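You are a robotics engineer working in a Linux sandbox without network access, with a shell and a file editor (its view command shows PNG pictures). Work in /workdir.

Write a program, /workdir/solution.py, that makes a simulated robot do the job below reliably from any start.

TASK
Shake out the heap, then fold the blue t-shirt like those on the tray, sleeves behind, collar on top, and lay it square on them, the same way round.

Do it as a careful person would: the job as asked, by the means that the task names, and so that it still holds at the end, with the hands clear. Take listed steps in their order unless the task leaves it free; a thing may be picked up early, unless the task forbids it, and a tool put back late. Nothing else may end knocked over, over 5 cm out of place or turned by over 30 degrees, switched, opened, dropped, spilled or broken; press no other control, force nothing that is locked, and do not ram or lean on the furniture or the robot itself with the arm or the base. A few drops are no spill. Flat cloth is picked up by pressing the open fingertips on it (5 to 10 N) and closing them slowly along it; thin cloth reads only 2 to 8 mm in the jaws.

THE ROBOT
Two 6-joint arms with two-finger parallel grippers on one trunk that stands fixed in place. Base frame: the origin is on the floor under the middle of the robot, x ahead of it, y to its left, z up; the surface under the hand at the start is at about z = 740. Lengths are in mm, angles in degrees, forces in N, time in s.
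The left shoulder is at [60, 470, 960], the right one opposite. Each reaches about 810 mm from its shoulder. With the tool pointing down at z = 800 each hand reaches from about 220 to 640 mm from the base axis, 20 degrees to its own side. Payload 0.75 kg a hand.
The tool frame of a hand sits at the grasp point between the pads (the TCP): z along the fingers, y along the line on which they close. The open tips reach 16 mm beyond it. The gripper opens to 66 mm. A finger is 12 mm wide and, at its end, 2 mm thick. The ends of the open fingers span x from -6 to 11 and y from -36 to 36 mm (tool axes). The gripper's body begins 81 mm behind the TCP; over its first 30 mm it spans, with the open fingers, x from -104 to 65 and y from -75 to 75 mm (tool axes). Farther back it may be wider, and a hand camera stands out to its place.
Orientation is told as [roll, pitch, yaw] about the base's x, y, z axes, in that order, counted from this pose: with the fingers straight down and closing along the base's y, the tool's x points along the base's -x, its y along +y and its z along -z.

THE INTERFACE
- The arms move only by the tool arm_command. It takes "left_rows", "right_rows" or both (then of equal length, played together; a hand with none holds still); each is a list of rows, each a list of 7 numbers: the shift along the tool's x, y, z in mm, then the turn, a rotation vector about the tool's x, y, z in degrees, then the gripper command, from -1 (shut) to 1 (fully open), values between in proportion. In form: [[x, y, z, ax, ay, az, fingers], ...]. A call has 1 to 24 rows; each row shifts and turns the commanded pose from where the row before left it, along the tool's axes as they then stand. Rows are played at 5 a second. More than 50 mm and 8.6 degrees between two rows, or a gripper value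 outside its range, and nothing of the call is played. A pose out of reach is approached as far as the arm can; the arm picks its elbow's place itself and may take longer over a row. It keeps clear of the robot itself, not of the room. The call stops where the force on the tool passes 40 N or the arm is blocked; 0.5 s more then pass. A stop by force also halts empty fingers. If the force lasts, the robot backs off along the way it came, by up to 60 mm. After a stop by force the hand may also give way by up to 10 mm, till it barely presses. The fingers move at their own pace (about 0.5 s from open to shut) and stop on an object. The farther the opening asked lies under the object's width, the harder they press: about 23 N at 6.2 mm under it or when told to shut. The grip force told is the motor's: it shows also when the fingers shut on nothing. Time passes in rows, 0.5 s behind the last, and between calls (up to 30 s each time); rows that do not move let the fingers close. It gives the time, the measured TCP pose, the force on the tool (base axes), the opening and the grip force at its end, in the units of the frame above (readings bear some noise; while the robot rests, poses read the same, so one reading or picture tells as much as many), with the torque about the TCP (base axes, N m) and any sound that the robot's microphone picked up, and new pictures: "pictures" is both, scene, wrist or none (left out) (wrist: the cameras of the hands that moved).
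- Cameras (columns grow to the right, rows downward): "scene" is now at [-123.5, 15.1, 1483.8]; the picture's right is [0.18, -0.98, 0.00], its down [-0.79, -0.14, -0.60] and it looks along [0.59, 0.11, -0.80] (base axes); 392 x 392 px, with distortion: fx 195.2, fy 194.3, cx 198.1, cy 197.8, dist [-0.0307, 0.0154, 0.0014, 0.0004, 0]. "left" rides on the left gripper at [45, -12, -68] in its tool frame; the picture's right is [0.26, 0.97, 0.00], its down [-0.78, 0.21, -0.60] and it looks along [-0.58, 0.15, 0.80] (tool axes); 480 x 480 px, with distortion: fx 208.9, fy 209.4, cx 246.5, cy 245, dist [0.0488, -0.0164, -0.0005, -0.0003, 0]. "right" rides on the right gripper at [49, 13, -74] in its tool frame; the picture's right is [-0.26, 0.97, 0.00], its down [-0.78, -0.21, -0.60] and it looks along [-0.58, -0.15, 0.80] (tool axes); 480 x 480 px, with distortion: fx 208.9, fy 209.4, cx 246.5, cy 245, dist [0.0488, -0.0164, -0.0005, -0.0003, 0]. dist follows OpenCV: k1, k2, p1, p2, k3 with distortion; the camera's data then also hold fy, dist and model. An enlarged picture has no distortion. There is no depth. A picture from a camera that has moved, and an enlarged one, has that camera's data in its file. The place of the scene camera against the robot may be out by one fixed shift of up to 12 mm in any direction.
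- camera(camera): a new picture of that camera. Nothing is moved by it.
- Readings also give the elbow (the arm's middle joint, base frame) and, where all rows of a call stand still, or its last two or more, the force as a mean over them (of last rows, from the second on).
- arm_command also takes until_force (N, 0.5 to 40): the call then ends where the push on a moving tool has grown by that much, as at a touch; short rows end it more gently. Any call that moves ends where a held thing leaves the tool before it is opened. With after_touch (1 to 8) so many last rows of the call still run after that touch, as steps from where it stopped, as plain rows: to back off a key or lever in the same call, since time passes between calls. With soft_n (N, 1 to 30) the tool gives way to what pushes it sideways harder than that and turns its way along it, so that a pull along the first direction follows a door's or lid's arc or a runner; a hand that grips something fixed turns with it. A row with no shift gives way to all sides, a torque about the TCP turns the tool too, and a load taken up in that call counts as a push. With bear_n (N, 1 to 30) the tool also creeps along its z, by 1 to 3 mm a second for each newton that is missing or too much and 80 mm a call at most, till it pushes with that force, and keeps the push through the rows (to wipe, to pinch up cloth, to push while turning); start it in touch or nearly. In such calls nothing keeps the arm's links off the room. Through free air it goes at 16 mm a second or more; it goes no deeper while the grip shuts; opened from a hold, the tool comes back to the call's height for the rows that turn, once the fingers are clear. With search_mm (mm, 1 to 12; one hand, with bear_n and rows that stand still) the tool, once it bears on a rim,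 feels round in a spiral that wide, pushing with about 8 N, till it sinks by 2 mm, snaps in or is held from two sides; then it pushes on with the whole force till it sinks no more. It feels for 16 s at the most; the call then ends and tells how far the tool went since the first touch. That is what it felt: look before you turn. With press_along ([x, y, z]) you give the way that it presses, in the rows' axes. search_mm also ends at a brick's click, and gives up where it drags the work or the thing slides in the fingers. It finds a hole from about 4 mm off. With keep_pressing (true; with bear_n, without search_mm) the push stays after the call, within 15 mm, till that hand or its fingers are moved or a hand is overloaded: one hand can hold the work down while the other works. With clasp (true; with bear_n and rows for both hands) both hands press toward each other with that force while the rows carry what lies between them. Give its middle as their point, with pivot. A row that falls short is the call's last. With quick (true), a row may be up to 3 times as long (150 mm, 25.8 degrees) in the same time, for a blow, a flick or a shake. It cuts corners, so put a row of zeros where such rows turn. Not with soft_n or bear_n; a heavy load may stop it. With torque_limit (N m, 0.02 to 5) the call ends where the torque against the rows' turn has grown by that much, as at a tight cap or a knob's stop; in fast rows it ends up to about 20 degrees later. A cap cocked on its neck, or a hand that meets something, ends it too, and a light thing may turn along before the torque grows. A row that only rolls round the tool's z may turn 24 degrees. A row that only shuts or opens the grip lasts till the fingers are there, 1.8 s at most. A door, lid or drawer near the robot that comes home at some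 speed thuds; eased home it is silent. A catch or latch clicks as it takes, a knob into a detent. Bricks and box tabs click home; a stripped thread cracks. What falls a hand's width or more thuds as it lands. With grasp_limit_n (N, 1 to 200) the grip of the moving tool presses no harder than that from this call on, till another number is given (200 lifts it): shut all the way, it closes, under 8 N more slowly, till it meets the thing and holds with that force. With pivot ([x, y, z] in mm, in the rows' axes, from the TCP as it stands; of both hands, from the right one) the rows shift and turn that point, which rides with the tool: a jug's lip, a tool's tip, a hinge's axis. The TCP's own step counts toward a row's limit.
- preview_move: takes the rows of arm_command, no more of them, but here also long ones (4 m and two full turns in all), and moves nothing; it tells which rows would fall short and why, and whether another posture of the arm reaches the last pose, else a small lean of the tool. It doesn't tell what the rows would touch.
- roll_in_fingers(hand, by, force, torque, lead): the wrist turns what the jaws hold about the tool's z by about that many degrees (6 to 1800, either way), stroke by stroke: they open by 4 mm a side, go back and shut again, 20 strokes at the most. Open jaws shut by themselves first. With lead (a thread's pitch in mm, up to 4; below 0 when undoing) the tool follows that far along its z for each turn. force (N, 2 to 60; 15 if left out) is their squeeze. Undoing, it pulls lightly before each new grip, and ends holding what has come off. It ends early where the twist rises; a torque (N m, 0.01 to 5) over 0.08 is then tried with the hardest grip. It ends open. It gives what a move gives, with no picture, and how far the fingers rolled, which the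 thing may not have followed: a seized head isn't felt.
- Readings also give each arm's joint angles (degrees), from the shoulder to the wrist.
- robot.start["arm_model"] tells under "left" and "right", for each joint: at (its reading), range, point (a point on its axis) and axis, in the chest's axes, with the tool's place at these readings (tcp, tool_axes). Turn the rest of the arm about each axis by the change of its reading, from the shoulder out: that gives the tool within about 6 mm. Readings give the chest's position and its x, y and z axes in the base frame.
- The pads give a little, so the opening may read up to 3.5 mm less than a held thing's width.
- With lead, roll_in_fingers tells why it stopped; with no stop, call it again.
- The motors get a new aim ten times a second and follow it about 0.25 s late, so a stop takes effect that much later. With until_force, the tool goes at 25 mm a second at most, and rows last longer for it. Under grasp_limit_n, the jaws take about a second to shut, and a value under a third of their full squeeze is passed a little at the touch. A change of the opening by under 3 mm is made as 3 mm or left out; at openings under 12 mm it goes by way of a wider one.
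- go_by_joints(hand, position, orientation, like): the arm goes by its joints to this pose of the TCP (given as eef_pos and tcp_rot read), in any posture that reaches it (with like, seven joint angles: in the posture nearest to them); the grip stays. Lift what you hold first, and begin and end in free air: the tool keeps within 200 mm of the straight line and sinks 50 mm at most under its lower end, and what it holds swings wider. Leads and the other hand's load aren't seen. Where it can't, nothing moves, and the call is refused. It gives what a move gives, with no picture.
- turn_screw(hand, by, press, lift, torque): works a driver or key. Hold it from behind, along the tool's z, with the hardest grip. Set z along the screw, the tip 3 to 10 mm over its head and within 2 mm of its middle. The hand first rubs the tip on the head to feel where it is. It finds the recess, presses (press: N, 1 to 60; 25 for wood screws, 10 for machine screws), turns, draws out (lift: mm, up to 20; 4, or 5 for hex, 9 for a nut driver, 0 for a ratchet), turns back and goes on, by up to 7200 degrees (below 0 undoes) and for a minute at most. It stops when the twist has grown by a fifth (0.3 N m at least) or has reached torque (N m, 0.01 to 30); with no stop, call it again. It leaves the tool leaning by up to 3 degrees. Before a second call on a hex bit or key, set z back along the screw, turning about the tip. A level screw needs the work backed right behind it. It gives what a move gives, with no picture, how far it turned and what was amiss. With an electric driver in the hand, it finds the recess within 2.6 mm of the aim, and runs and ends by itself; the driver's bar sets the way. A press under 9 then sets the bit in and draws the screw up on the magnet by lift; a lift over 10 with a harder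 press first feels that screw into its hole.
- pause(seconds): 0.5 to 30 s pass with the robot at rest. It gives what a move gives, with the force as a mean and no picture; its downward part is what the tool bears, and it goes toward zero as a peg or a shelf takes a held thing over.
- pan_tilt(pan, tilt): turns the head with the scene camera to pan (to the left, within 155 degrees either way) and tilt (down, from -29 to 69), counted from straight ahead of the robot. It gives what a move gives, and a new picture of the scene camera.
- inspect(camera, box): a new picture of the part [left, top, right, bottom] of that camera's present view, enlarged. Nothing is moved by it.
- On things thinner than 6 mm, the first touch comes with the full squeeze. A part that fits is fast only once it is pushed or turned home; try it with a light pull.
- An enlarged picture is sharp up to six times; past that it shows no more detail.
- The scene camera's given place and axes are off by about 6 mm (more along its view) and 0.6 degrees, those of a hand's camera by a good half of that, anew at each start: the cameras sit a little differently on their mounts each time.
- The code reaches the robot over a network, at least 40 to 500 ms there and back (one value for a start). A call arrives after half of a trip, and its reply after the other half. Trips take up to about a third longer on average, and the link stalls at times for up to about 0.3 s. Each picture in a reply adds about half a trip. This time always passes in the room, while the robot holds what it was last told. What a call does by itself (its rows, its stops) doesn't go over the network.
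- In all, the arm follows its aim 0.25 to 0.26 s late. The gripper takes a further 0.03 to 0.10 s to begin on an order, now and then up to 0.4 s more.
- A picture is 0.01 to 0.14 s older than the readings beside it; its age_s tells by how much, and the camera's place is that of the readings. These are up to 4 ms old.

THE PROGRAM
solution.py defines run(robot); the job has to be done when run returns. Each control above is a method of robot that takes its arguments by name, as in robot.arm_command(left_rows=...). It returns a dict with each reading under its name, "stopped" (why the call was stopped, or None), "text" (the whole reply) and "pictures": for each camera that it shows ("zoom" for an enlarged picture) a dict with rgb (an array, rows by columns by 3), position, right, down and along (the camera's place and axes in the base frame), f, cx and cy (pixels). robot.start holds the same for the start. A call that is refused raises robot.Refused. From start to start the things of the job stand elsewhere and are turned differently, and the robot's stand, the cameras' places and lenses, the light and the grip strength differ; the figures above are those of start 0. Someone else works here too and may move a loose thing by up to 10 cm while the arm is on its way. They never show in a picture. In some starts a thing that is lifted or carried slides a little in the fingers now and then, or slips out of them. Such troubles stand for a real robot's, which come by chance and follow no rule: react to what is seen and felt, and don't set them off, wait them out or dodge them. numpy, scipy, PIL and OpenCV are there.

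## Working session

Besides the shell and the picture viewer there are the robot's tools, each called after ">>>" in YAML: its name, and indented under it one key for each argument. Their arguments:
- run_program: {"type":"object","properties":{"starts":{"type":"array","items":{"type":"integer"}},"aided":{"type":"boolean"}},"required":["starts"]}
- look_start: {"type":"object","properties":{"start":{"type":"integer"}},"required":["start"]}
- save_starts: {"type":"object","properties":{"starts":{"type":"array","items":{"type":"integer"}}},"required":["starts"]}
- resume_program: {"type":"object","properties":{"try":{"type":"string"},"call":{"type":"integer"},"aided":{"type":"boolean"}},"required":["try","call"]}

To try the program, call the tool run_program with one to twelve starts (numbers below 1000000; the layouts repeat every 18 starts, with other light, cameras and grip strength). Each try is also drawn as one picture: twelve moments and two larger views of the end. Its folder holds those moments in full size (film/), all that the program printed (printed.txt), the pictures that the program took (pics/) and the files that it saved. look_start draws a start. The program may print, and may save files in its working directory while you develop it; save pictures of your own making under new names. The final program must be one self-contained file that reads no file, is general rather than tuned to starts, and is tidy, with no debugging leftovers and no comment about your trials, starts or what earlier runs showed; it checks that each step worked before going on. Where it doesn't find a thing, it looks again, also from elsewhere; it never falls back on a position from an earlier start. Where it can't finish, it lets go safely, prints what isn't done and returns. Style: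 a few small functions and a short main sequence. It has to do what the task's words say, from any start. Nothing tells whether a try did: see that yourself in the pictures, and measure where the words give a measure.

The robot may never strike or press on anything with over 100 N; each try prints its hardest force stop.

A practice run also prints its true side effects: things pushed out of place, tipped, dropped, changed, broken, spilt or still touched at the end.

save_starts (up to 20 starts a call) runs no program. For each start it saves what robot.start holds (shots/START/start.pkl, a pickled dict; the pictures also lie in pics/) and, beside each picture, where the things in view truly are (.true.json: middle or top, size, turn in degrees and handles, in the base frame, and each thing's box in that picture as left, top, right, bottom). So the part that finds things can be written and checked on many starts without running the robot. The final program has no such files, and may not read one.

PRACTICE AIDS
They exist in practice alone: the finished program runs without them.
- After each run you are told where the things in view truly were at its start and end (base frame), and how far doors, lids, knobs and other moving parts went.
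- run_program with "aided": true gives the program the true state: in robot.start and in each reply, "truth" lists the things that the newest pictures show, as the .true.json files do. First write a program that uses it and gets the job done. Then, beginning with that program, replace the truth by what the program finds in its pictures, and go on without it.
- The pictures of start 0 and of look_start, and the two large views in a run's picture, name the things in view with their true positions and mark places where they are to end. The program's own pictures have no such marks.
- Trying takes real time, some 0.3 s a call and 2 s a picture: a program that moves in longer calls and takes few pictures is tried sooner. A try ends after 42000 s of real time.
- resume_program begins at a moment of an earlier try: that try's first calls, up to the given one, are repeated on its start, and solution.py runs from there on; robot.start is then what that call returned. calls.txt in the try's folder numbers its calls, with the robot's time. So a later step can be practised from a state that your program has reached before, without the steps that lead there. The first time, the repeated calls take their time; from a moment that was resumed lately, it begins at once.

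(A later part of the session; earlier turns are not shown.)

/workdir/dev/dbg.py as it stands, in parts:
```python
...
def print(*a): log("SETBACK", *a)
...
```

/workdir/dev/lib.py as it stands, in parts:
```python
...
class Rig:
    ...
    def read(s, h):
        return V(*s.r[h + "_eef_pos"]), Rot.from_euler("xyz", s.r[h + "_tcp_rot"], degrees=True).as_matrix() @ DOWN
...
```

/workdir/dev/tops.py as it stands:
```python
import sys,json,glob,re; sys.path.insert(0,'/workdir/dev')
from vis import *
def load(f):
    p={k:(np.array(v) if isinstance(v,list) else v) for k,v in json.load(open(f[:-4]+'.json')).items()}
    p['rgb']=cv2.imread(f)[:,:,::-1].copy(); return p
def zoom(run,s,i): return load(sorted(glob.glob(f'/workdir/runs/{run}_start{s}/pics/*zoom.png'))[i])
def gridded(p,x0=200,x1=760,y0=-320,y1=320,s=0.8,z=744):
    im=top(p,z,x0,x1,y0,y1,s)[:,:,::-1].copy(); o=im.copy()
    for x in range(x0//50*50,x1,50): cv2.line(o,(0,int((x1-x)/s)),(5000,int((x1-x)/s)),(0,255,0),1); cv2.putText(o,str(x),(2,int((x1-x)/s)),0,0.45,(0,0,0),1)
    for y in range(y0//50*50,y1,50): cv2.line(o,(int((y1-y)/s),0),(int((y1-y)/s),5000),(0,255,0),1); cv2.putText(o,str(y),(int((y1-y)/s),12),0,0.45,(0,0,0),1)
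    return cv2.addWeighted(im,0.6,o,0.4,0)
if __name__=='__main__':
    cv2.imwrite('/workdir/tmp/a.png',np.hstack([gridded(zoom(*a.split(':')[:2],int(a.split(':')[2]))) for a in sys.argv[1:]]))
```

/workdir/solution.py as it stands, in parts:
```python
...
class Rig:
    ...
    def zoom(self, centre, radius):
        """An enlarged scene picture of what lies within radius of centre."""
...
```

>>> run_program:
  starts: [89,90,91,92,93,94,95,96,97,98,99,100]

```text
start 89: the program ran to its end; ended at 289 s after 170 calls; force stops 0; side effects: none; picture: runs/045_start89/film.png
truly, at the start (base frame, mm): blue t-shirt middle [518.0, 25.0, 774.0], its own corners (two of the hem, then the upper outer ends) [[439.0, 12.0, 741.0], [510.0, 28.0, 741.0], [573.0, -70.0, 741.0], [459.0, 97.0, 741.0]], the middle of its top edge [607.0, 8.0, 748.0], 20% lying open
truly, at the end (base frame, mm): blue t-shirt middle [525.0, -410.0, 796.0], its own corners (two of the hem, then the upper outer ends) [[608.0, -415.0, 788.0], [604.0, -455.0, 789.0], [561.0, -374.0, 796.0], [528.0, -436.0, 788.0]], the middle of its top edge [642.0, -427.0, 788.0], 31% lying open; folded white t-shirt middle [536.0, -414.0, 776.0], turned -98.0 degrees; folded yellow t-shirt middle [545.0, -412.0, 755.0], turned -101.0 degrees; linen tray middle [541.0, -410.0, 746.0], turned -100.0 degrees

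start 90: the program ran to its end; ended at 271 s after 151 calls; force stops 0; side effects: none; picture: runs/045_start90/film.png
truly, at the start (base frame, mm): blue t-shirt middle [459.0, 52.0, 774.0], its own corners (two of the hem, then the upper outer ends) [[384.0, 78.0, 741.0], [453.0, 58.0, 741.0], [461.0, -58.0, 741.0], [441.0, 144.0, 741.0]], the middle of its top edge [529.0, -6.0, 748.0], 20% lying open
truly, at the end (base frame, mm): blue t-shirt middle [322.0, -466.0, 797.0], its own corners (two of the hem, then the upper outer ends) [[401.0, -478.0, 788.0], [400.0, -517.0, 790.0], [362.0, -434.0, 796.0], [333.0, -500.0, 787.0]], the middle of its top edge [439.0, -488.0, 788.0], 30% lying open; folded white t-shirt middle [330.0, -472.0, 776.0], turned -101.0 degrees; folded yellow t-shirt middle [340.0, -475.0, 755.0], turned -103.0 degrees; linen tray middle [336.0, -468.0, 746.0], turned -102.0 degrees

start 91: the program ran to its end; ended at 234 s after 136 calls; force stops 0; side effects: none; picture: runs/045_start91/film.png
truly, at the start (base frame, mm): blue t-shirt middle [443.0, -81.0, 774.0], its own corners (two of the hem, then the upper outer ends) [[365.0, -66.0, 741.0], [436.0, -76.0, 741.0], [462.0, -190.0, 741.0], [412.0, 7.0, 741.0]], the middle of its top edge [521.0, -128.0, 748.0], 20% lying open
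truly, at the end (base frame, mm): blue t-shirt middle [440.0, -548.0, 797.0], its own corners (two of the hem, then the upper outer ends) [[506.0, -518.0, 788.0], [519.0, -607.0, 797.0], [466.0, -513.0, 798.0], [462.0, -552.0, 790.0]], the middle of its top edge [557.0, -519.0, 788.0], 32% lying open; folded white t-shirt middle [449.0, -544.0, 776.0], turned -73.0 degrees; folded yellow t-shirt middle [458.0, -537.0, 755.0], turned -76.0 degrees; linen tray middle [452.0, -538.0, 746.0], turned -75.0 degrees

start 92: the program ran to its end; ended at 258 s after 134 calls; force stops 0; side effects: none; picture: runs/045_start92/film.png
truly, at the start (base frame, mm): blue t-shirt middle [443.0, -104.0, 774.0], its own corners (two of the hem, then the upper outer ends) [[363.0, -97.0, 741.0], [435.0, -99.0, 741.0], [472.0, -210.0, 741.0], [402.0, -20.0, 741.0]], the middle of its top edge [525.0, -143.0, 748.0], 20% lying open; folded white t-shirt middle [350.0, -543.0, 776.0], turned -81.0 degrees; folded yellow t-shirt middle [361.0, -532.0, 755.0], turned -84.0 degrees; linen tray middle [354.0, -538.0, 746.0], turned -83.0 degrees
truly, at the end (base frame, mm): blue t-shirt middle [339.0, -547.0, 796.0], its own corners (two of the hem, then the upper outer ends) [[416.0, -523.0, 788.0], [431.0, -573.0, 791.0], [353.0, -509.0, 796.0], [358.0, -572.0, 788.0]], the middle of its top edge [454.0, -526.0, 788.0], 30% lying open; folded white t-shirt middle [349.0, -546.0, 776.0], turned -81.0 degrees; folded yellow t-shirt middle [360.0, -534.0, 755.0], turned -83.0 degrees; linen tray middle [353.0, -541.0, 746.0], turned -82.0 degrees

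start 93: the program ran to its end; ended at 247 s after 141 calls; force stops 0; side effects: none; picture: runs/045_start93/film.png
truly, at the start (base frame, mm): blue t-shirt middle [464.0, 125.0, 774.0], its own corners (two of the hem, then the upper outer ends) [[386.0, 106.0, 741.0], [455.0, 127.0, 741.0], [526.0, 34.0, 741.0], [398.0, 192.0, 741.0]], the middle of its top edge [554.0, 115.0, 748.0], 20% lying open
truly, at the end (base frame, mm): blue t-shirt middle [431.0, -449.0, 797.0], its own corners (two of the hem, then the upper outer ends) [[518.0, -432.0, 788.0], [534.0, -442.0, 788.0], [438.0, -401.0, 796.0], [443.0, -479.0, 787.0]], the middle of its top edge [532.0, -402.0, 791.0], 28% lying open; folded white t-shirt middle [442.0, -447.0, 776.0], turned -65.0 degrees; folded yellow t-shirt middle [450.0, -440.0, 755.0], turned -68.0 degrees; linen tray middle [445.0, -440.0, 746.0], turned -66.0 degrees

start 94: the program ran to its end; ended at 256 s after 152 calls; force stops 0; side effects: none; picture: runs/045_start94/film.png
truly, at the start (base frame, mm): blue t-shirt middle [392.0, 70.0, 774.0], its own corners (two of the hem, then the upper outer ends) [[314.0, 86.0, 741.0], [385.0, 75.0, 741.0], [409.0, -39.0, 741.0], [363.0, 159.0, 741.0]], the middle of its top edge [469.0, 21.0, 748.0], 20% lying open
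truly, at the end (base frame, mm): blue t-shirt middle [421.0, -389.0, 796.0], its own corners (two of the hem, then the upper outer ends) [[492.0, -379.0, 788.0], [501.0, -440.0, 794.0], [431.0, -347.0, 797.0], [432.0, -408.0, 788.0]], the middle of its top edge [541.0, -382.0, 790.0], 31% lying open; folded white t-shirt middle [438.0, -388.0, 776.0], turned -84.0 degrees; folded yellow t-shirt middle [448.0, -384.0, 755.0], turned -87.0 degrees; linen tray middle [443.0, -383.0, 746.0], turned -85.0 degrees

start 95: the program ran to its end; ended at 257 s after 131 calls; force stops 0; side effects: none; picture: runs/045_start95/film.png
truly, at the start (base frame, mm): blue t-shirt middle [372.0, 30.0, 774.0], its own corners (two of the hem, then the upper outer ends) [[293.0, 18.0, 741.0], [364.0, 33.0, 741.0], [427.0, -65.0, 741.0], [313.0, 103.0, 741.0]], the middle of its top edge [461.0, 13.0, 748.0], 20% lying open; folded white t-shirt middle [395.0, -456.0, 776.0], turned -77.0 degrees; folded yellow t-shirt middle [406.0, -444.0, 755.0], turned -80.0 degrees; linen tray middle [399.0, -450.0, 746.0], turned -79.0 degrees
truly, at the end (base frame, mm): blue t-shirt middle [381.0, -466.0, 796.0], its own corners (two of the hem, then the upper outer ends) [[443.0, -427.0, 788.0], [487.0, -476.0, 790.0], [405.0, -434.0, 797.0], [377.0, -479.0, 788.0]], the middle of its top edge [495.0, -433.0, 789.0], 31% lying open; folded white t-shirt middle [394.0, -458.0, 776.0], turned -76.0 degrees; folded yellow t-shirt middle [405.0, -446.0, 755.0], turned -79.0 degrees; linen tray middle [398.0, -453.0, 746.0], turned -78.0 degrees

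start 96: the program ran to its end; ended at 302 s after 154 calls; force stops 0; side effects: none; picture: runs/045_start96/film.png
truly, at the start (base frame, mm): blue t-shirt middle [496.0, 59.0, 774.0], its own corners (two of the hem, then the upper outer ends) [[418.0, 42.0, 741.0], [487.0, 61.0, 741.0], [555.0, -33.0, 741.0], [433.0, 128.0, 741.0]], the middle of its top edge [586.0, 46.0, 748.0], 20% lying open; folded white t-shirt middle [500.0, -411.0, 776.0], turned -78.0 degrees; folded yellow t-shirt middle [510.0, -399.0, 755.0], turned -81.0 degrees; linen tray middle [504.0, -405.0, 746.0], turned -80.0 degrees
truly, at the end (base frame, mm): blue t-shirt middle [483.0, -415.0, 797.0], its own corners (two of the hem, then the upper outer ends) [[568.0, -370.0, 788.0], [576.0, -419.0, 788.0], [493.0, -388.0, 795.0], [489.0, -433.0, 796.0]], the middle of its top edge [592.0, -381.0, 789.0], 29% lying open; folded white t-shirt middle [499.0, -413.0, 776.0], turned -76.0 degrees; folded yellow t-shirt middle [509.0, -401.0, 755.0], turned -79.0 degrees; linen tray middle [502.0, -406.0, 746.0], turned -77.0 degrees

start 97: the program ran to its end; ended at 255 s after 127 calls; force stops 0; side effects: none; picture: runs/045_start97/film.png
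truly, at the start (base frame, mm): blue t-shirt middle [368.0, 77.0, 774.0], its own corners (two of the hem, then the upper outer ends) [[288.0, 75.0, 741.0], [360.0, 81.0, 741.0], [409.0, -25.0, 741.0], [318.0, 157.0, 741.0]], the middle of its top edge [454.0, 48.0, 748.0], 20% lying open
truly, at the end (base frame, mm): blue t-shirt middle [374.0, -471.0, 796.0], its own corners (two of the hem, then the upper outer ends) [[453.0, -450.0, 788.0], [474.0, -516.0, 791.0], [389.0, -428.0, 797.0], [395.0, -485.0, 794.0]], the middle of its top edge [491.0, -470.0, 788.0], 31% lying open; folded white t-shirt middle [386.0, -471.0, 776.0], turned -81.0 degrees; folded yellow t-shirt middle [395.0, -465.0, 755.0], turned -84.0 degrees; linen tray middle [390.0, -465.0, 746.0], turned -83.0 degrees

start 98: the program ran to its end; ended at 201 s after 125 calls; force stops 0; side effects: none; picture: runs/045_start98/film.png
truly, at the start (base frame, mm): blue t-shirt middle [412.0, 107.0, 774.0], its own corners (two of the hem, then the upper outer ends) [[345.0, 62.0, 741.0], [403.0, 106.0, 741.0], [501.0, 42.0, 741.0], [327.0, 148.0, 741.0]], the middle of its top edge [500.0, 128.0, 748.0], 20% lying open; folded white t-shirt middle [360.0, -421.0, 776.0], turned -86.0 degrees; folded yellow t-shirt middle [370.0, -419.0, 755.0], turned -89.0 degrees; linen tray middle [365.0, -416.0, 746.0], turned -88.0 degrees
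truly, at the end (base frame, mm): blue t-shirt middle [351.0, -419.0, 796.0], its own corners (two of the hem, then the upper outer ends) [[423.0, -404.0, 788.0], [460.0, -469.0, 791.0], [370.0, -388.0, 798.0], [348.0, -436.0, 790.0]], the middle of its top edge [467.0, -412.0, 791.0], 30% lying open; folded white t-shirt middle [360.0, -422.0, 776.0], turned -86.0 degrees; folded yellow t-shirt middle [370.0, -421.0, 755.0], turned -89.0 degrees; linen tray middle [363.0, -417.0, 746.0], turned -88.0 degrees

start 99: the program ran to its end; ended at 255 s after 137 calls; force stops 0; side effects: none; picture: runs/045_start99/film.png
truly, at the start (base frame, mm): blue t-shirt middle [386.0, -59.0, 774.0], its own corners (two of the hem, then the upper outer ends) [[306.0, -57.0, 741.0], [378.0, -55.0, 741.0], [422.0, -163.0, 741.0], [341.0, 23.0, 741.0]], the middle of its top edge [470.0, -93.0, 748.0], 20% lying open
truly, at the end (base frame, mm): blue t-shirt middle [327.0, -535.0, 796.0], its own corners (two of the hem, then the upper outer ends) [[384.0, -513.0, 788.0], [406.0, -554.0, 792.0], [352.0, -491.0, 796.0], [332.0, -550.0, 789.0]], the middle of its top edge [442.0, -490.0, 788.0], 32% lying open; folded yellow t-shirt middle [356.0, -524.0, 755.0], turned -72.0 degrees; linen tray middle [351.0, -528.0, 746.0], turned -71.0 degrees

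start 100: the program ran to its end; ended at 277 s after 157 calls; force stops 0; side effects: none; picture: runs/045_start100/film.png
truly, at the start (base frame, mm): blue t-shirt middle [455.0, 83.0, 774.0], its own corners (two of the hem, then the upper outer ends) [[379.0, 59.0, 741.0], [447.0, 85.0, 741.0], [523.0, -4.0, 741.0], [386.0, 146.0, 741.0]], the middle of its top edge [546.0, 78.0, 748.0], 20% lying open; folded white t-shirt middle [463.0, -448.0, 776.0], turned -98.0 degrees; folded yellow t-shirt middle [473.0, -449.0, 755.0], turned -101.0 degrees; linen tray middle [469.0, -444.0, 746.0], turned -100.0 degrees
truly, at the end (base frame, mm): blue t-shirt middle [460.0, -449.0, 797.0], its own corners (two of the hem, then the upper outer ends) [[545.0, -453.0, 788.0], [511.0, -519.0, 796.0], [510.0, -443.0, 796.0], [468.0, -469.0, 792.0]], the middle of its top edge [576.0, -440.0, 788.0], 30% lying open; folded white t-shirt middle [473.0, -448.0, 776.0], turned -94.0 degrees; folded yellow t-shirt middle [484.0, -451.0, 755.0], turned -96.0 degrees; linen tray middle [479.0, -444.0, 746.0], turned -95.0 degrees
```

```bash
cd /workdir; R=$(ls runs | tail -1 | cut -c1-3); echo $R; rm -f tmp/a.png; python3 dev/fin3.py $R
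```

```text
045
89 lays 2 fold -113 (L-105 R-110) tips 117 | right -95 left 100 | size 230x196 | sun 6 | 
90 lays 4 fold -113 (L-98 R-110) tips 118 | right -92 left 95 | size 231x187 | sun 10 | 
91 lays 2 fold -114 (L-104 R-108) tips 127 | right -103 left 102 | size 242x206 | sun 2 | 
92 lays 2 fold -113 (L-111 R-109) tips 120 | right -97 left 99 | size 234x196 | sun 10 | 
93 lays 3 fold -114 (L-99 R-111) tips 118 | right -94 left 103 | size 232x198 | sun 16 | 
94 lays 2 fold -119 (L-113 R-110) tips 115 | right -98 left 101 | size 234x200 | sun 0 | 
95 lays 1 fold -121 (L-118 R-108) tips 121 | right -104 left 99 | size 242x204 | sun -7 | 
96 lays 1 fold -113 (L-112 R-110) tips 114 | right -96 left 102 | size 227x198 | sun 12 | 
97 lays 1 fold -113 (L-102 R-112) tips 115 | right -96 left 97 | size 228x194 | sun 5 | 
98 lays 1 fold -114 (L-112 R-109) tips 119 | right -97 left 104 | size 234x201 | sun 3 | 
99 lays 2 fold -120 (L-120 R-110) tips 115 | right -95 left 99 | size 236x194 | sun 4 | 
100 lays 1 fold -114 (L-109 R-110) tips 118 | right -101 left 95 | size 232x197 | sun 16 | 
```

View /workdir/tmp/a.png

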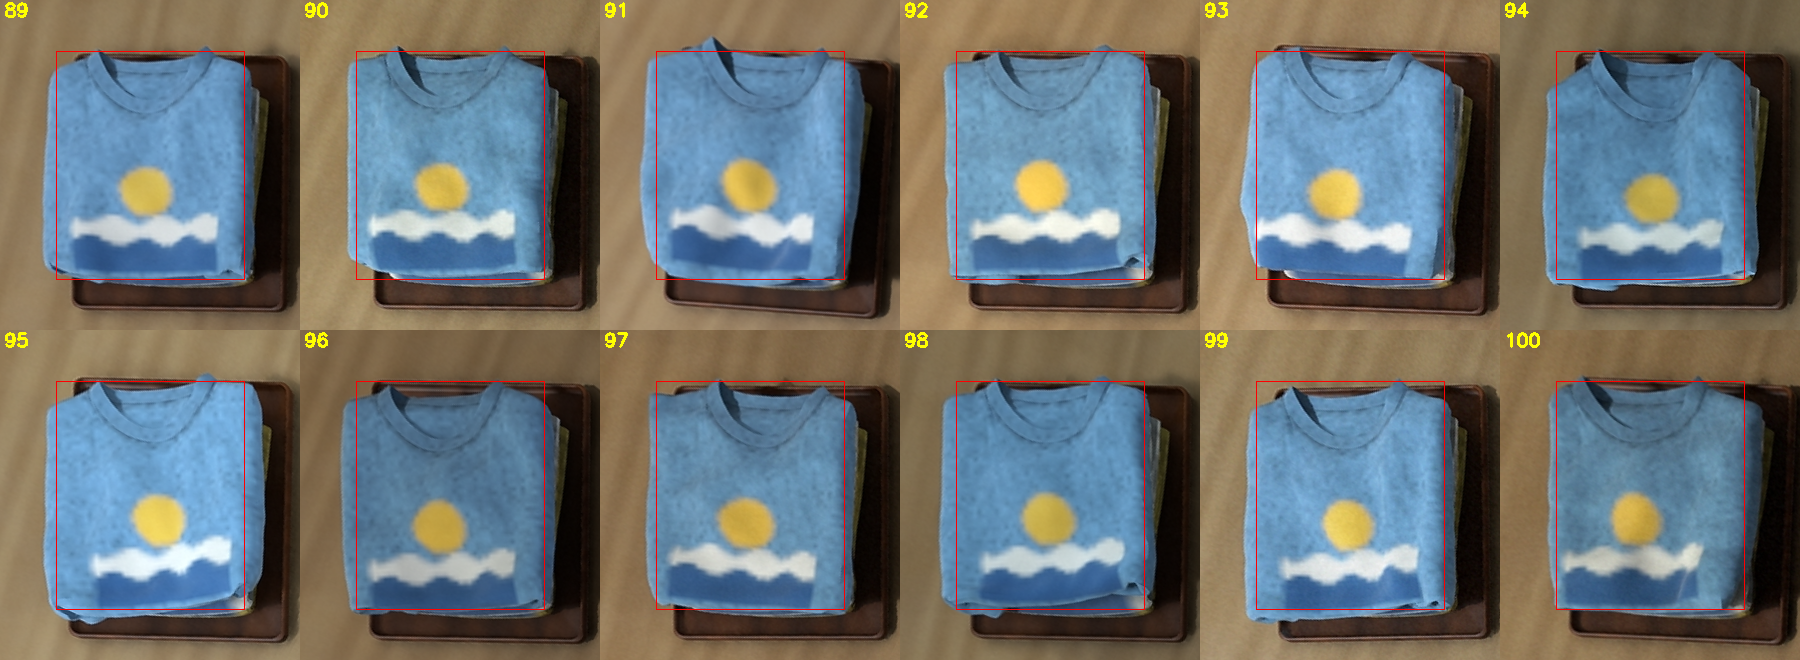

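```bash
cd /workdir; rm -f tmp/a.png; python3 - <<'EOF'
import glob,cv2,numpy as np
ims=[]
for d in sorted(glob.glob('/workdir/runs/04[45]_start*'),key=lambda d:int(d.split('start')[1])):
    im=cv2.resize(cv2.imread(sorted(glob.glob(d+'/pics/*zoom.png'),key=lambda f:(len(f),f))[-1])[50:350,30:370],(272,240),interpolation=cv2.INTER_AREA); cv2.putText(im,d.split('start')[1],(4,16),0,0.6,(0,255,255),2); ims.append(im)
cv2.imwrite('/workdir/tmp/a.png',np.vstack([np.hstack(ims[i:i+6]) for i in (0,6,12,18)]))
EOF
cat runs/04[45]_start*/printed.txt | sort | uniq -c; cmp solution.py dev/final_044.py && cmp solution.py runs/045_start100/solution.py && echo same; grep -n "#" solution.py | grep -v -- "-----" | cut -c1-150; grep -n "print(\|open(\|truth\|import " solution.py; python3 - <<'EOF'
import ast,re
src=open('/workdir/solution.py').read(); t=ast.parse(src)
names=[n.name for n in ast.walk(t) if isinstance(n,(ast.FunctionDef,ast.ClassDef))]+[x.id for n in t.body if isinstance(n,ast.Assign) for x in ast.walk(n.targets[0]) if isinstance(x,ast.Name)]
print('unused:',[n for n in names if len(re.findall(r'\b'+n+r'\b',src))<2])
EOF
```

```text
same
13:FINGERTIP = 16.0                    # from the TCP to the ends of the fingers
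14:WRIST = 216.0                       # from the wrist joint to the ends of the fingers
16:DECK_X, DECK_Z = 182.0, 860.0       # front edge and top of the plate that the arms stand on
18:# Balls that enclose a gripper: x, y, z from the fingertips in tool axes, and radius.
524:        with contextlib.suppress(Setback):      # a ridge that gives way ends the call as if it had slipped out
601:COLLAR_END, LEFT_SIDE = vec(133, 0), vec(0, 111)    # where the tray's rim is taken
602:RELIEF = 4.0                                        # the hand aims this much higher, so that the tray turns easily
644:        self.insets = [3, -1, 6]    # how far inside the rim's edge to aim; after a miss, the next
728:AHEAD = Frame(0, 15, 0)             # along which the shirt is shaken out and spread
729:ASIDE = Frame(440, -30, -85)        # where the hem is laid down for the hands to change corners
730:HALF_PLACE = Frame(433, 222, -72)   # where the fold across the shirt is laid down
731:TRAY_PLACE = Frame(475, -200, -72)  # where both hands reach the pile
732:ALONE = {"left": Frame(310, 330, -52), "right": Frame(590, 0, 141)}    # where one hand lays the shirt down
733:UPPER_HALF = PILE_LENGTH + 2        # from the fold across the shirt to its collar
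735:NECK_DIP = 10.0                     # from the collar's tips to its back
736:LOOSE, FLAT = 18.0, 10.0            # how high the folded shirt's edges stand before and after patting
737:SPREAD = vec(4, 5)                  # by which patting spreads it toward the collar and to the left
738:BULGE = 8.0                         # by which the thick sides of a folded shirt seem to stand out
2:import contextlib
3:import itertools
5:import cv2
6:import numpy as np
7:from scipy import ndimage, optimize
8:from scipy.spatial.transform import Rotation
432:def find_print(picture, wood, near):
452:                return tray if expected else fit_tray(edge, bare, find_print(picture, rig.wood, tray.origin), 50, 30)
698:                print("Trying again:", setback)
1019:            print("Giving up:", stuck)
1022:            print("Trying again:", setback)
1033:        print("Not done: the tray is not back in its place.")
1035:        print("Not done: the blue t-shirt does not lie folded on the pile.")
unused: ['run']
```

View /workdir/tmp/a.png

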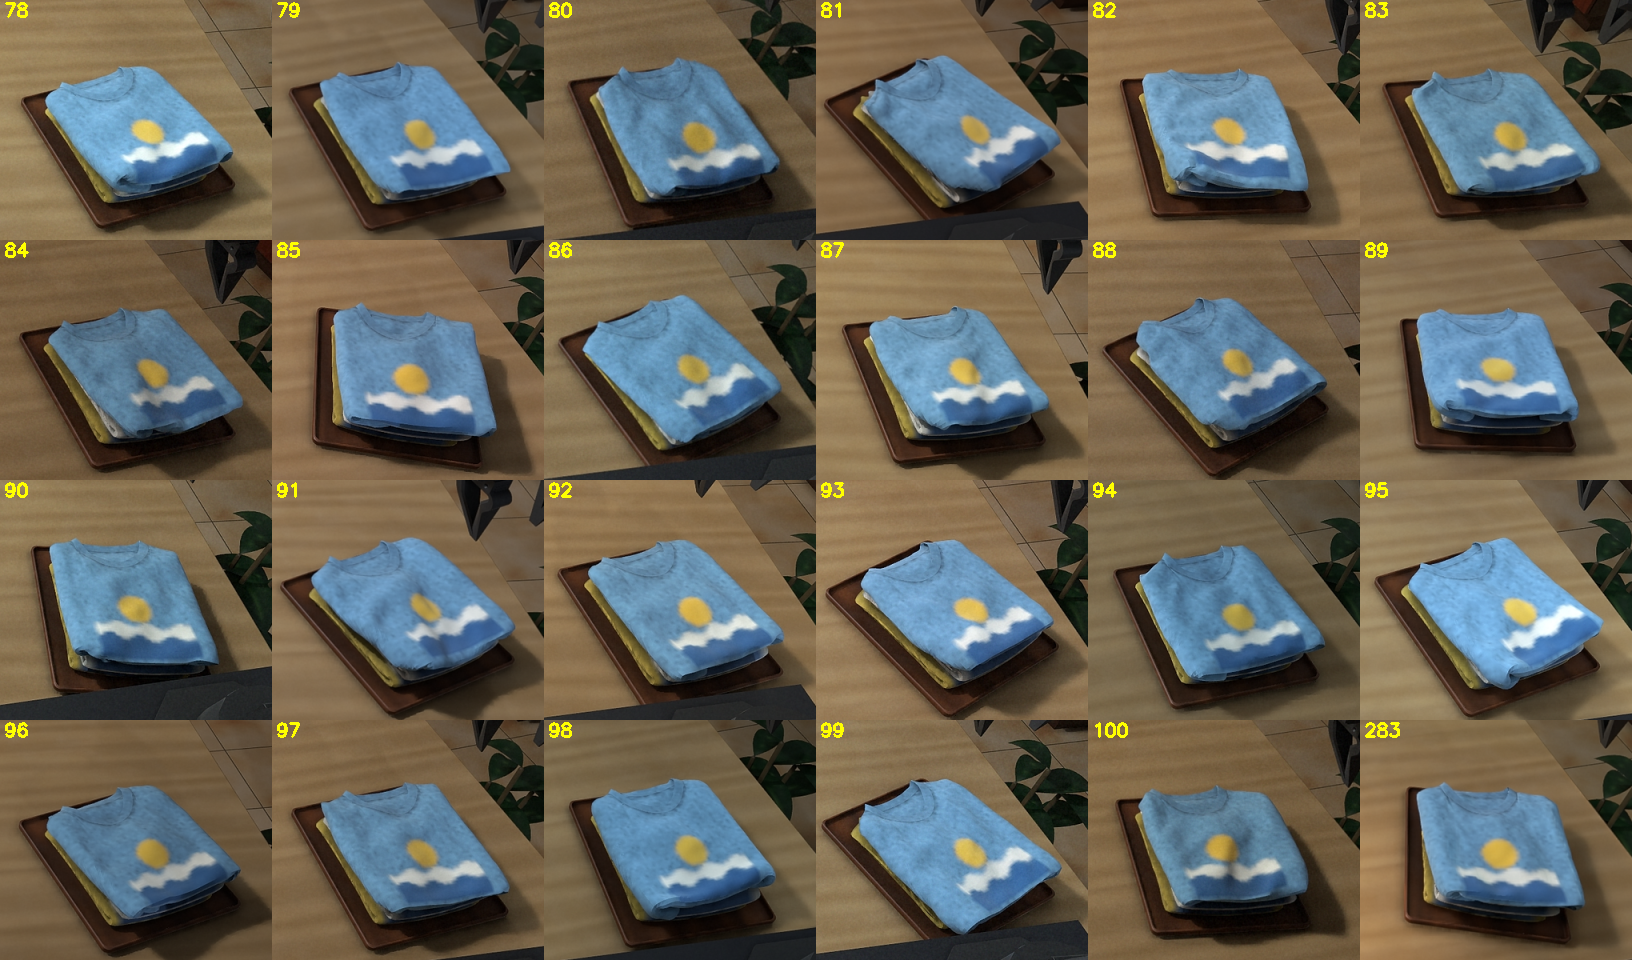

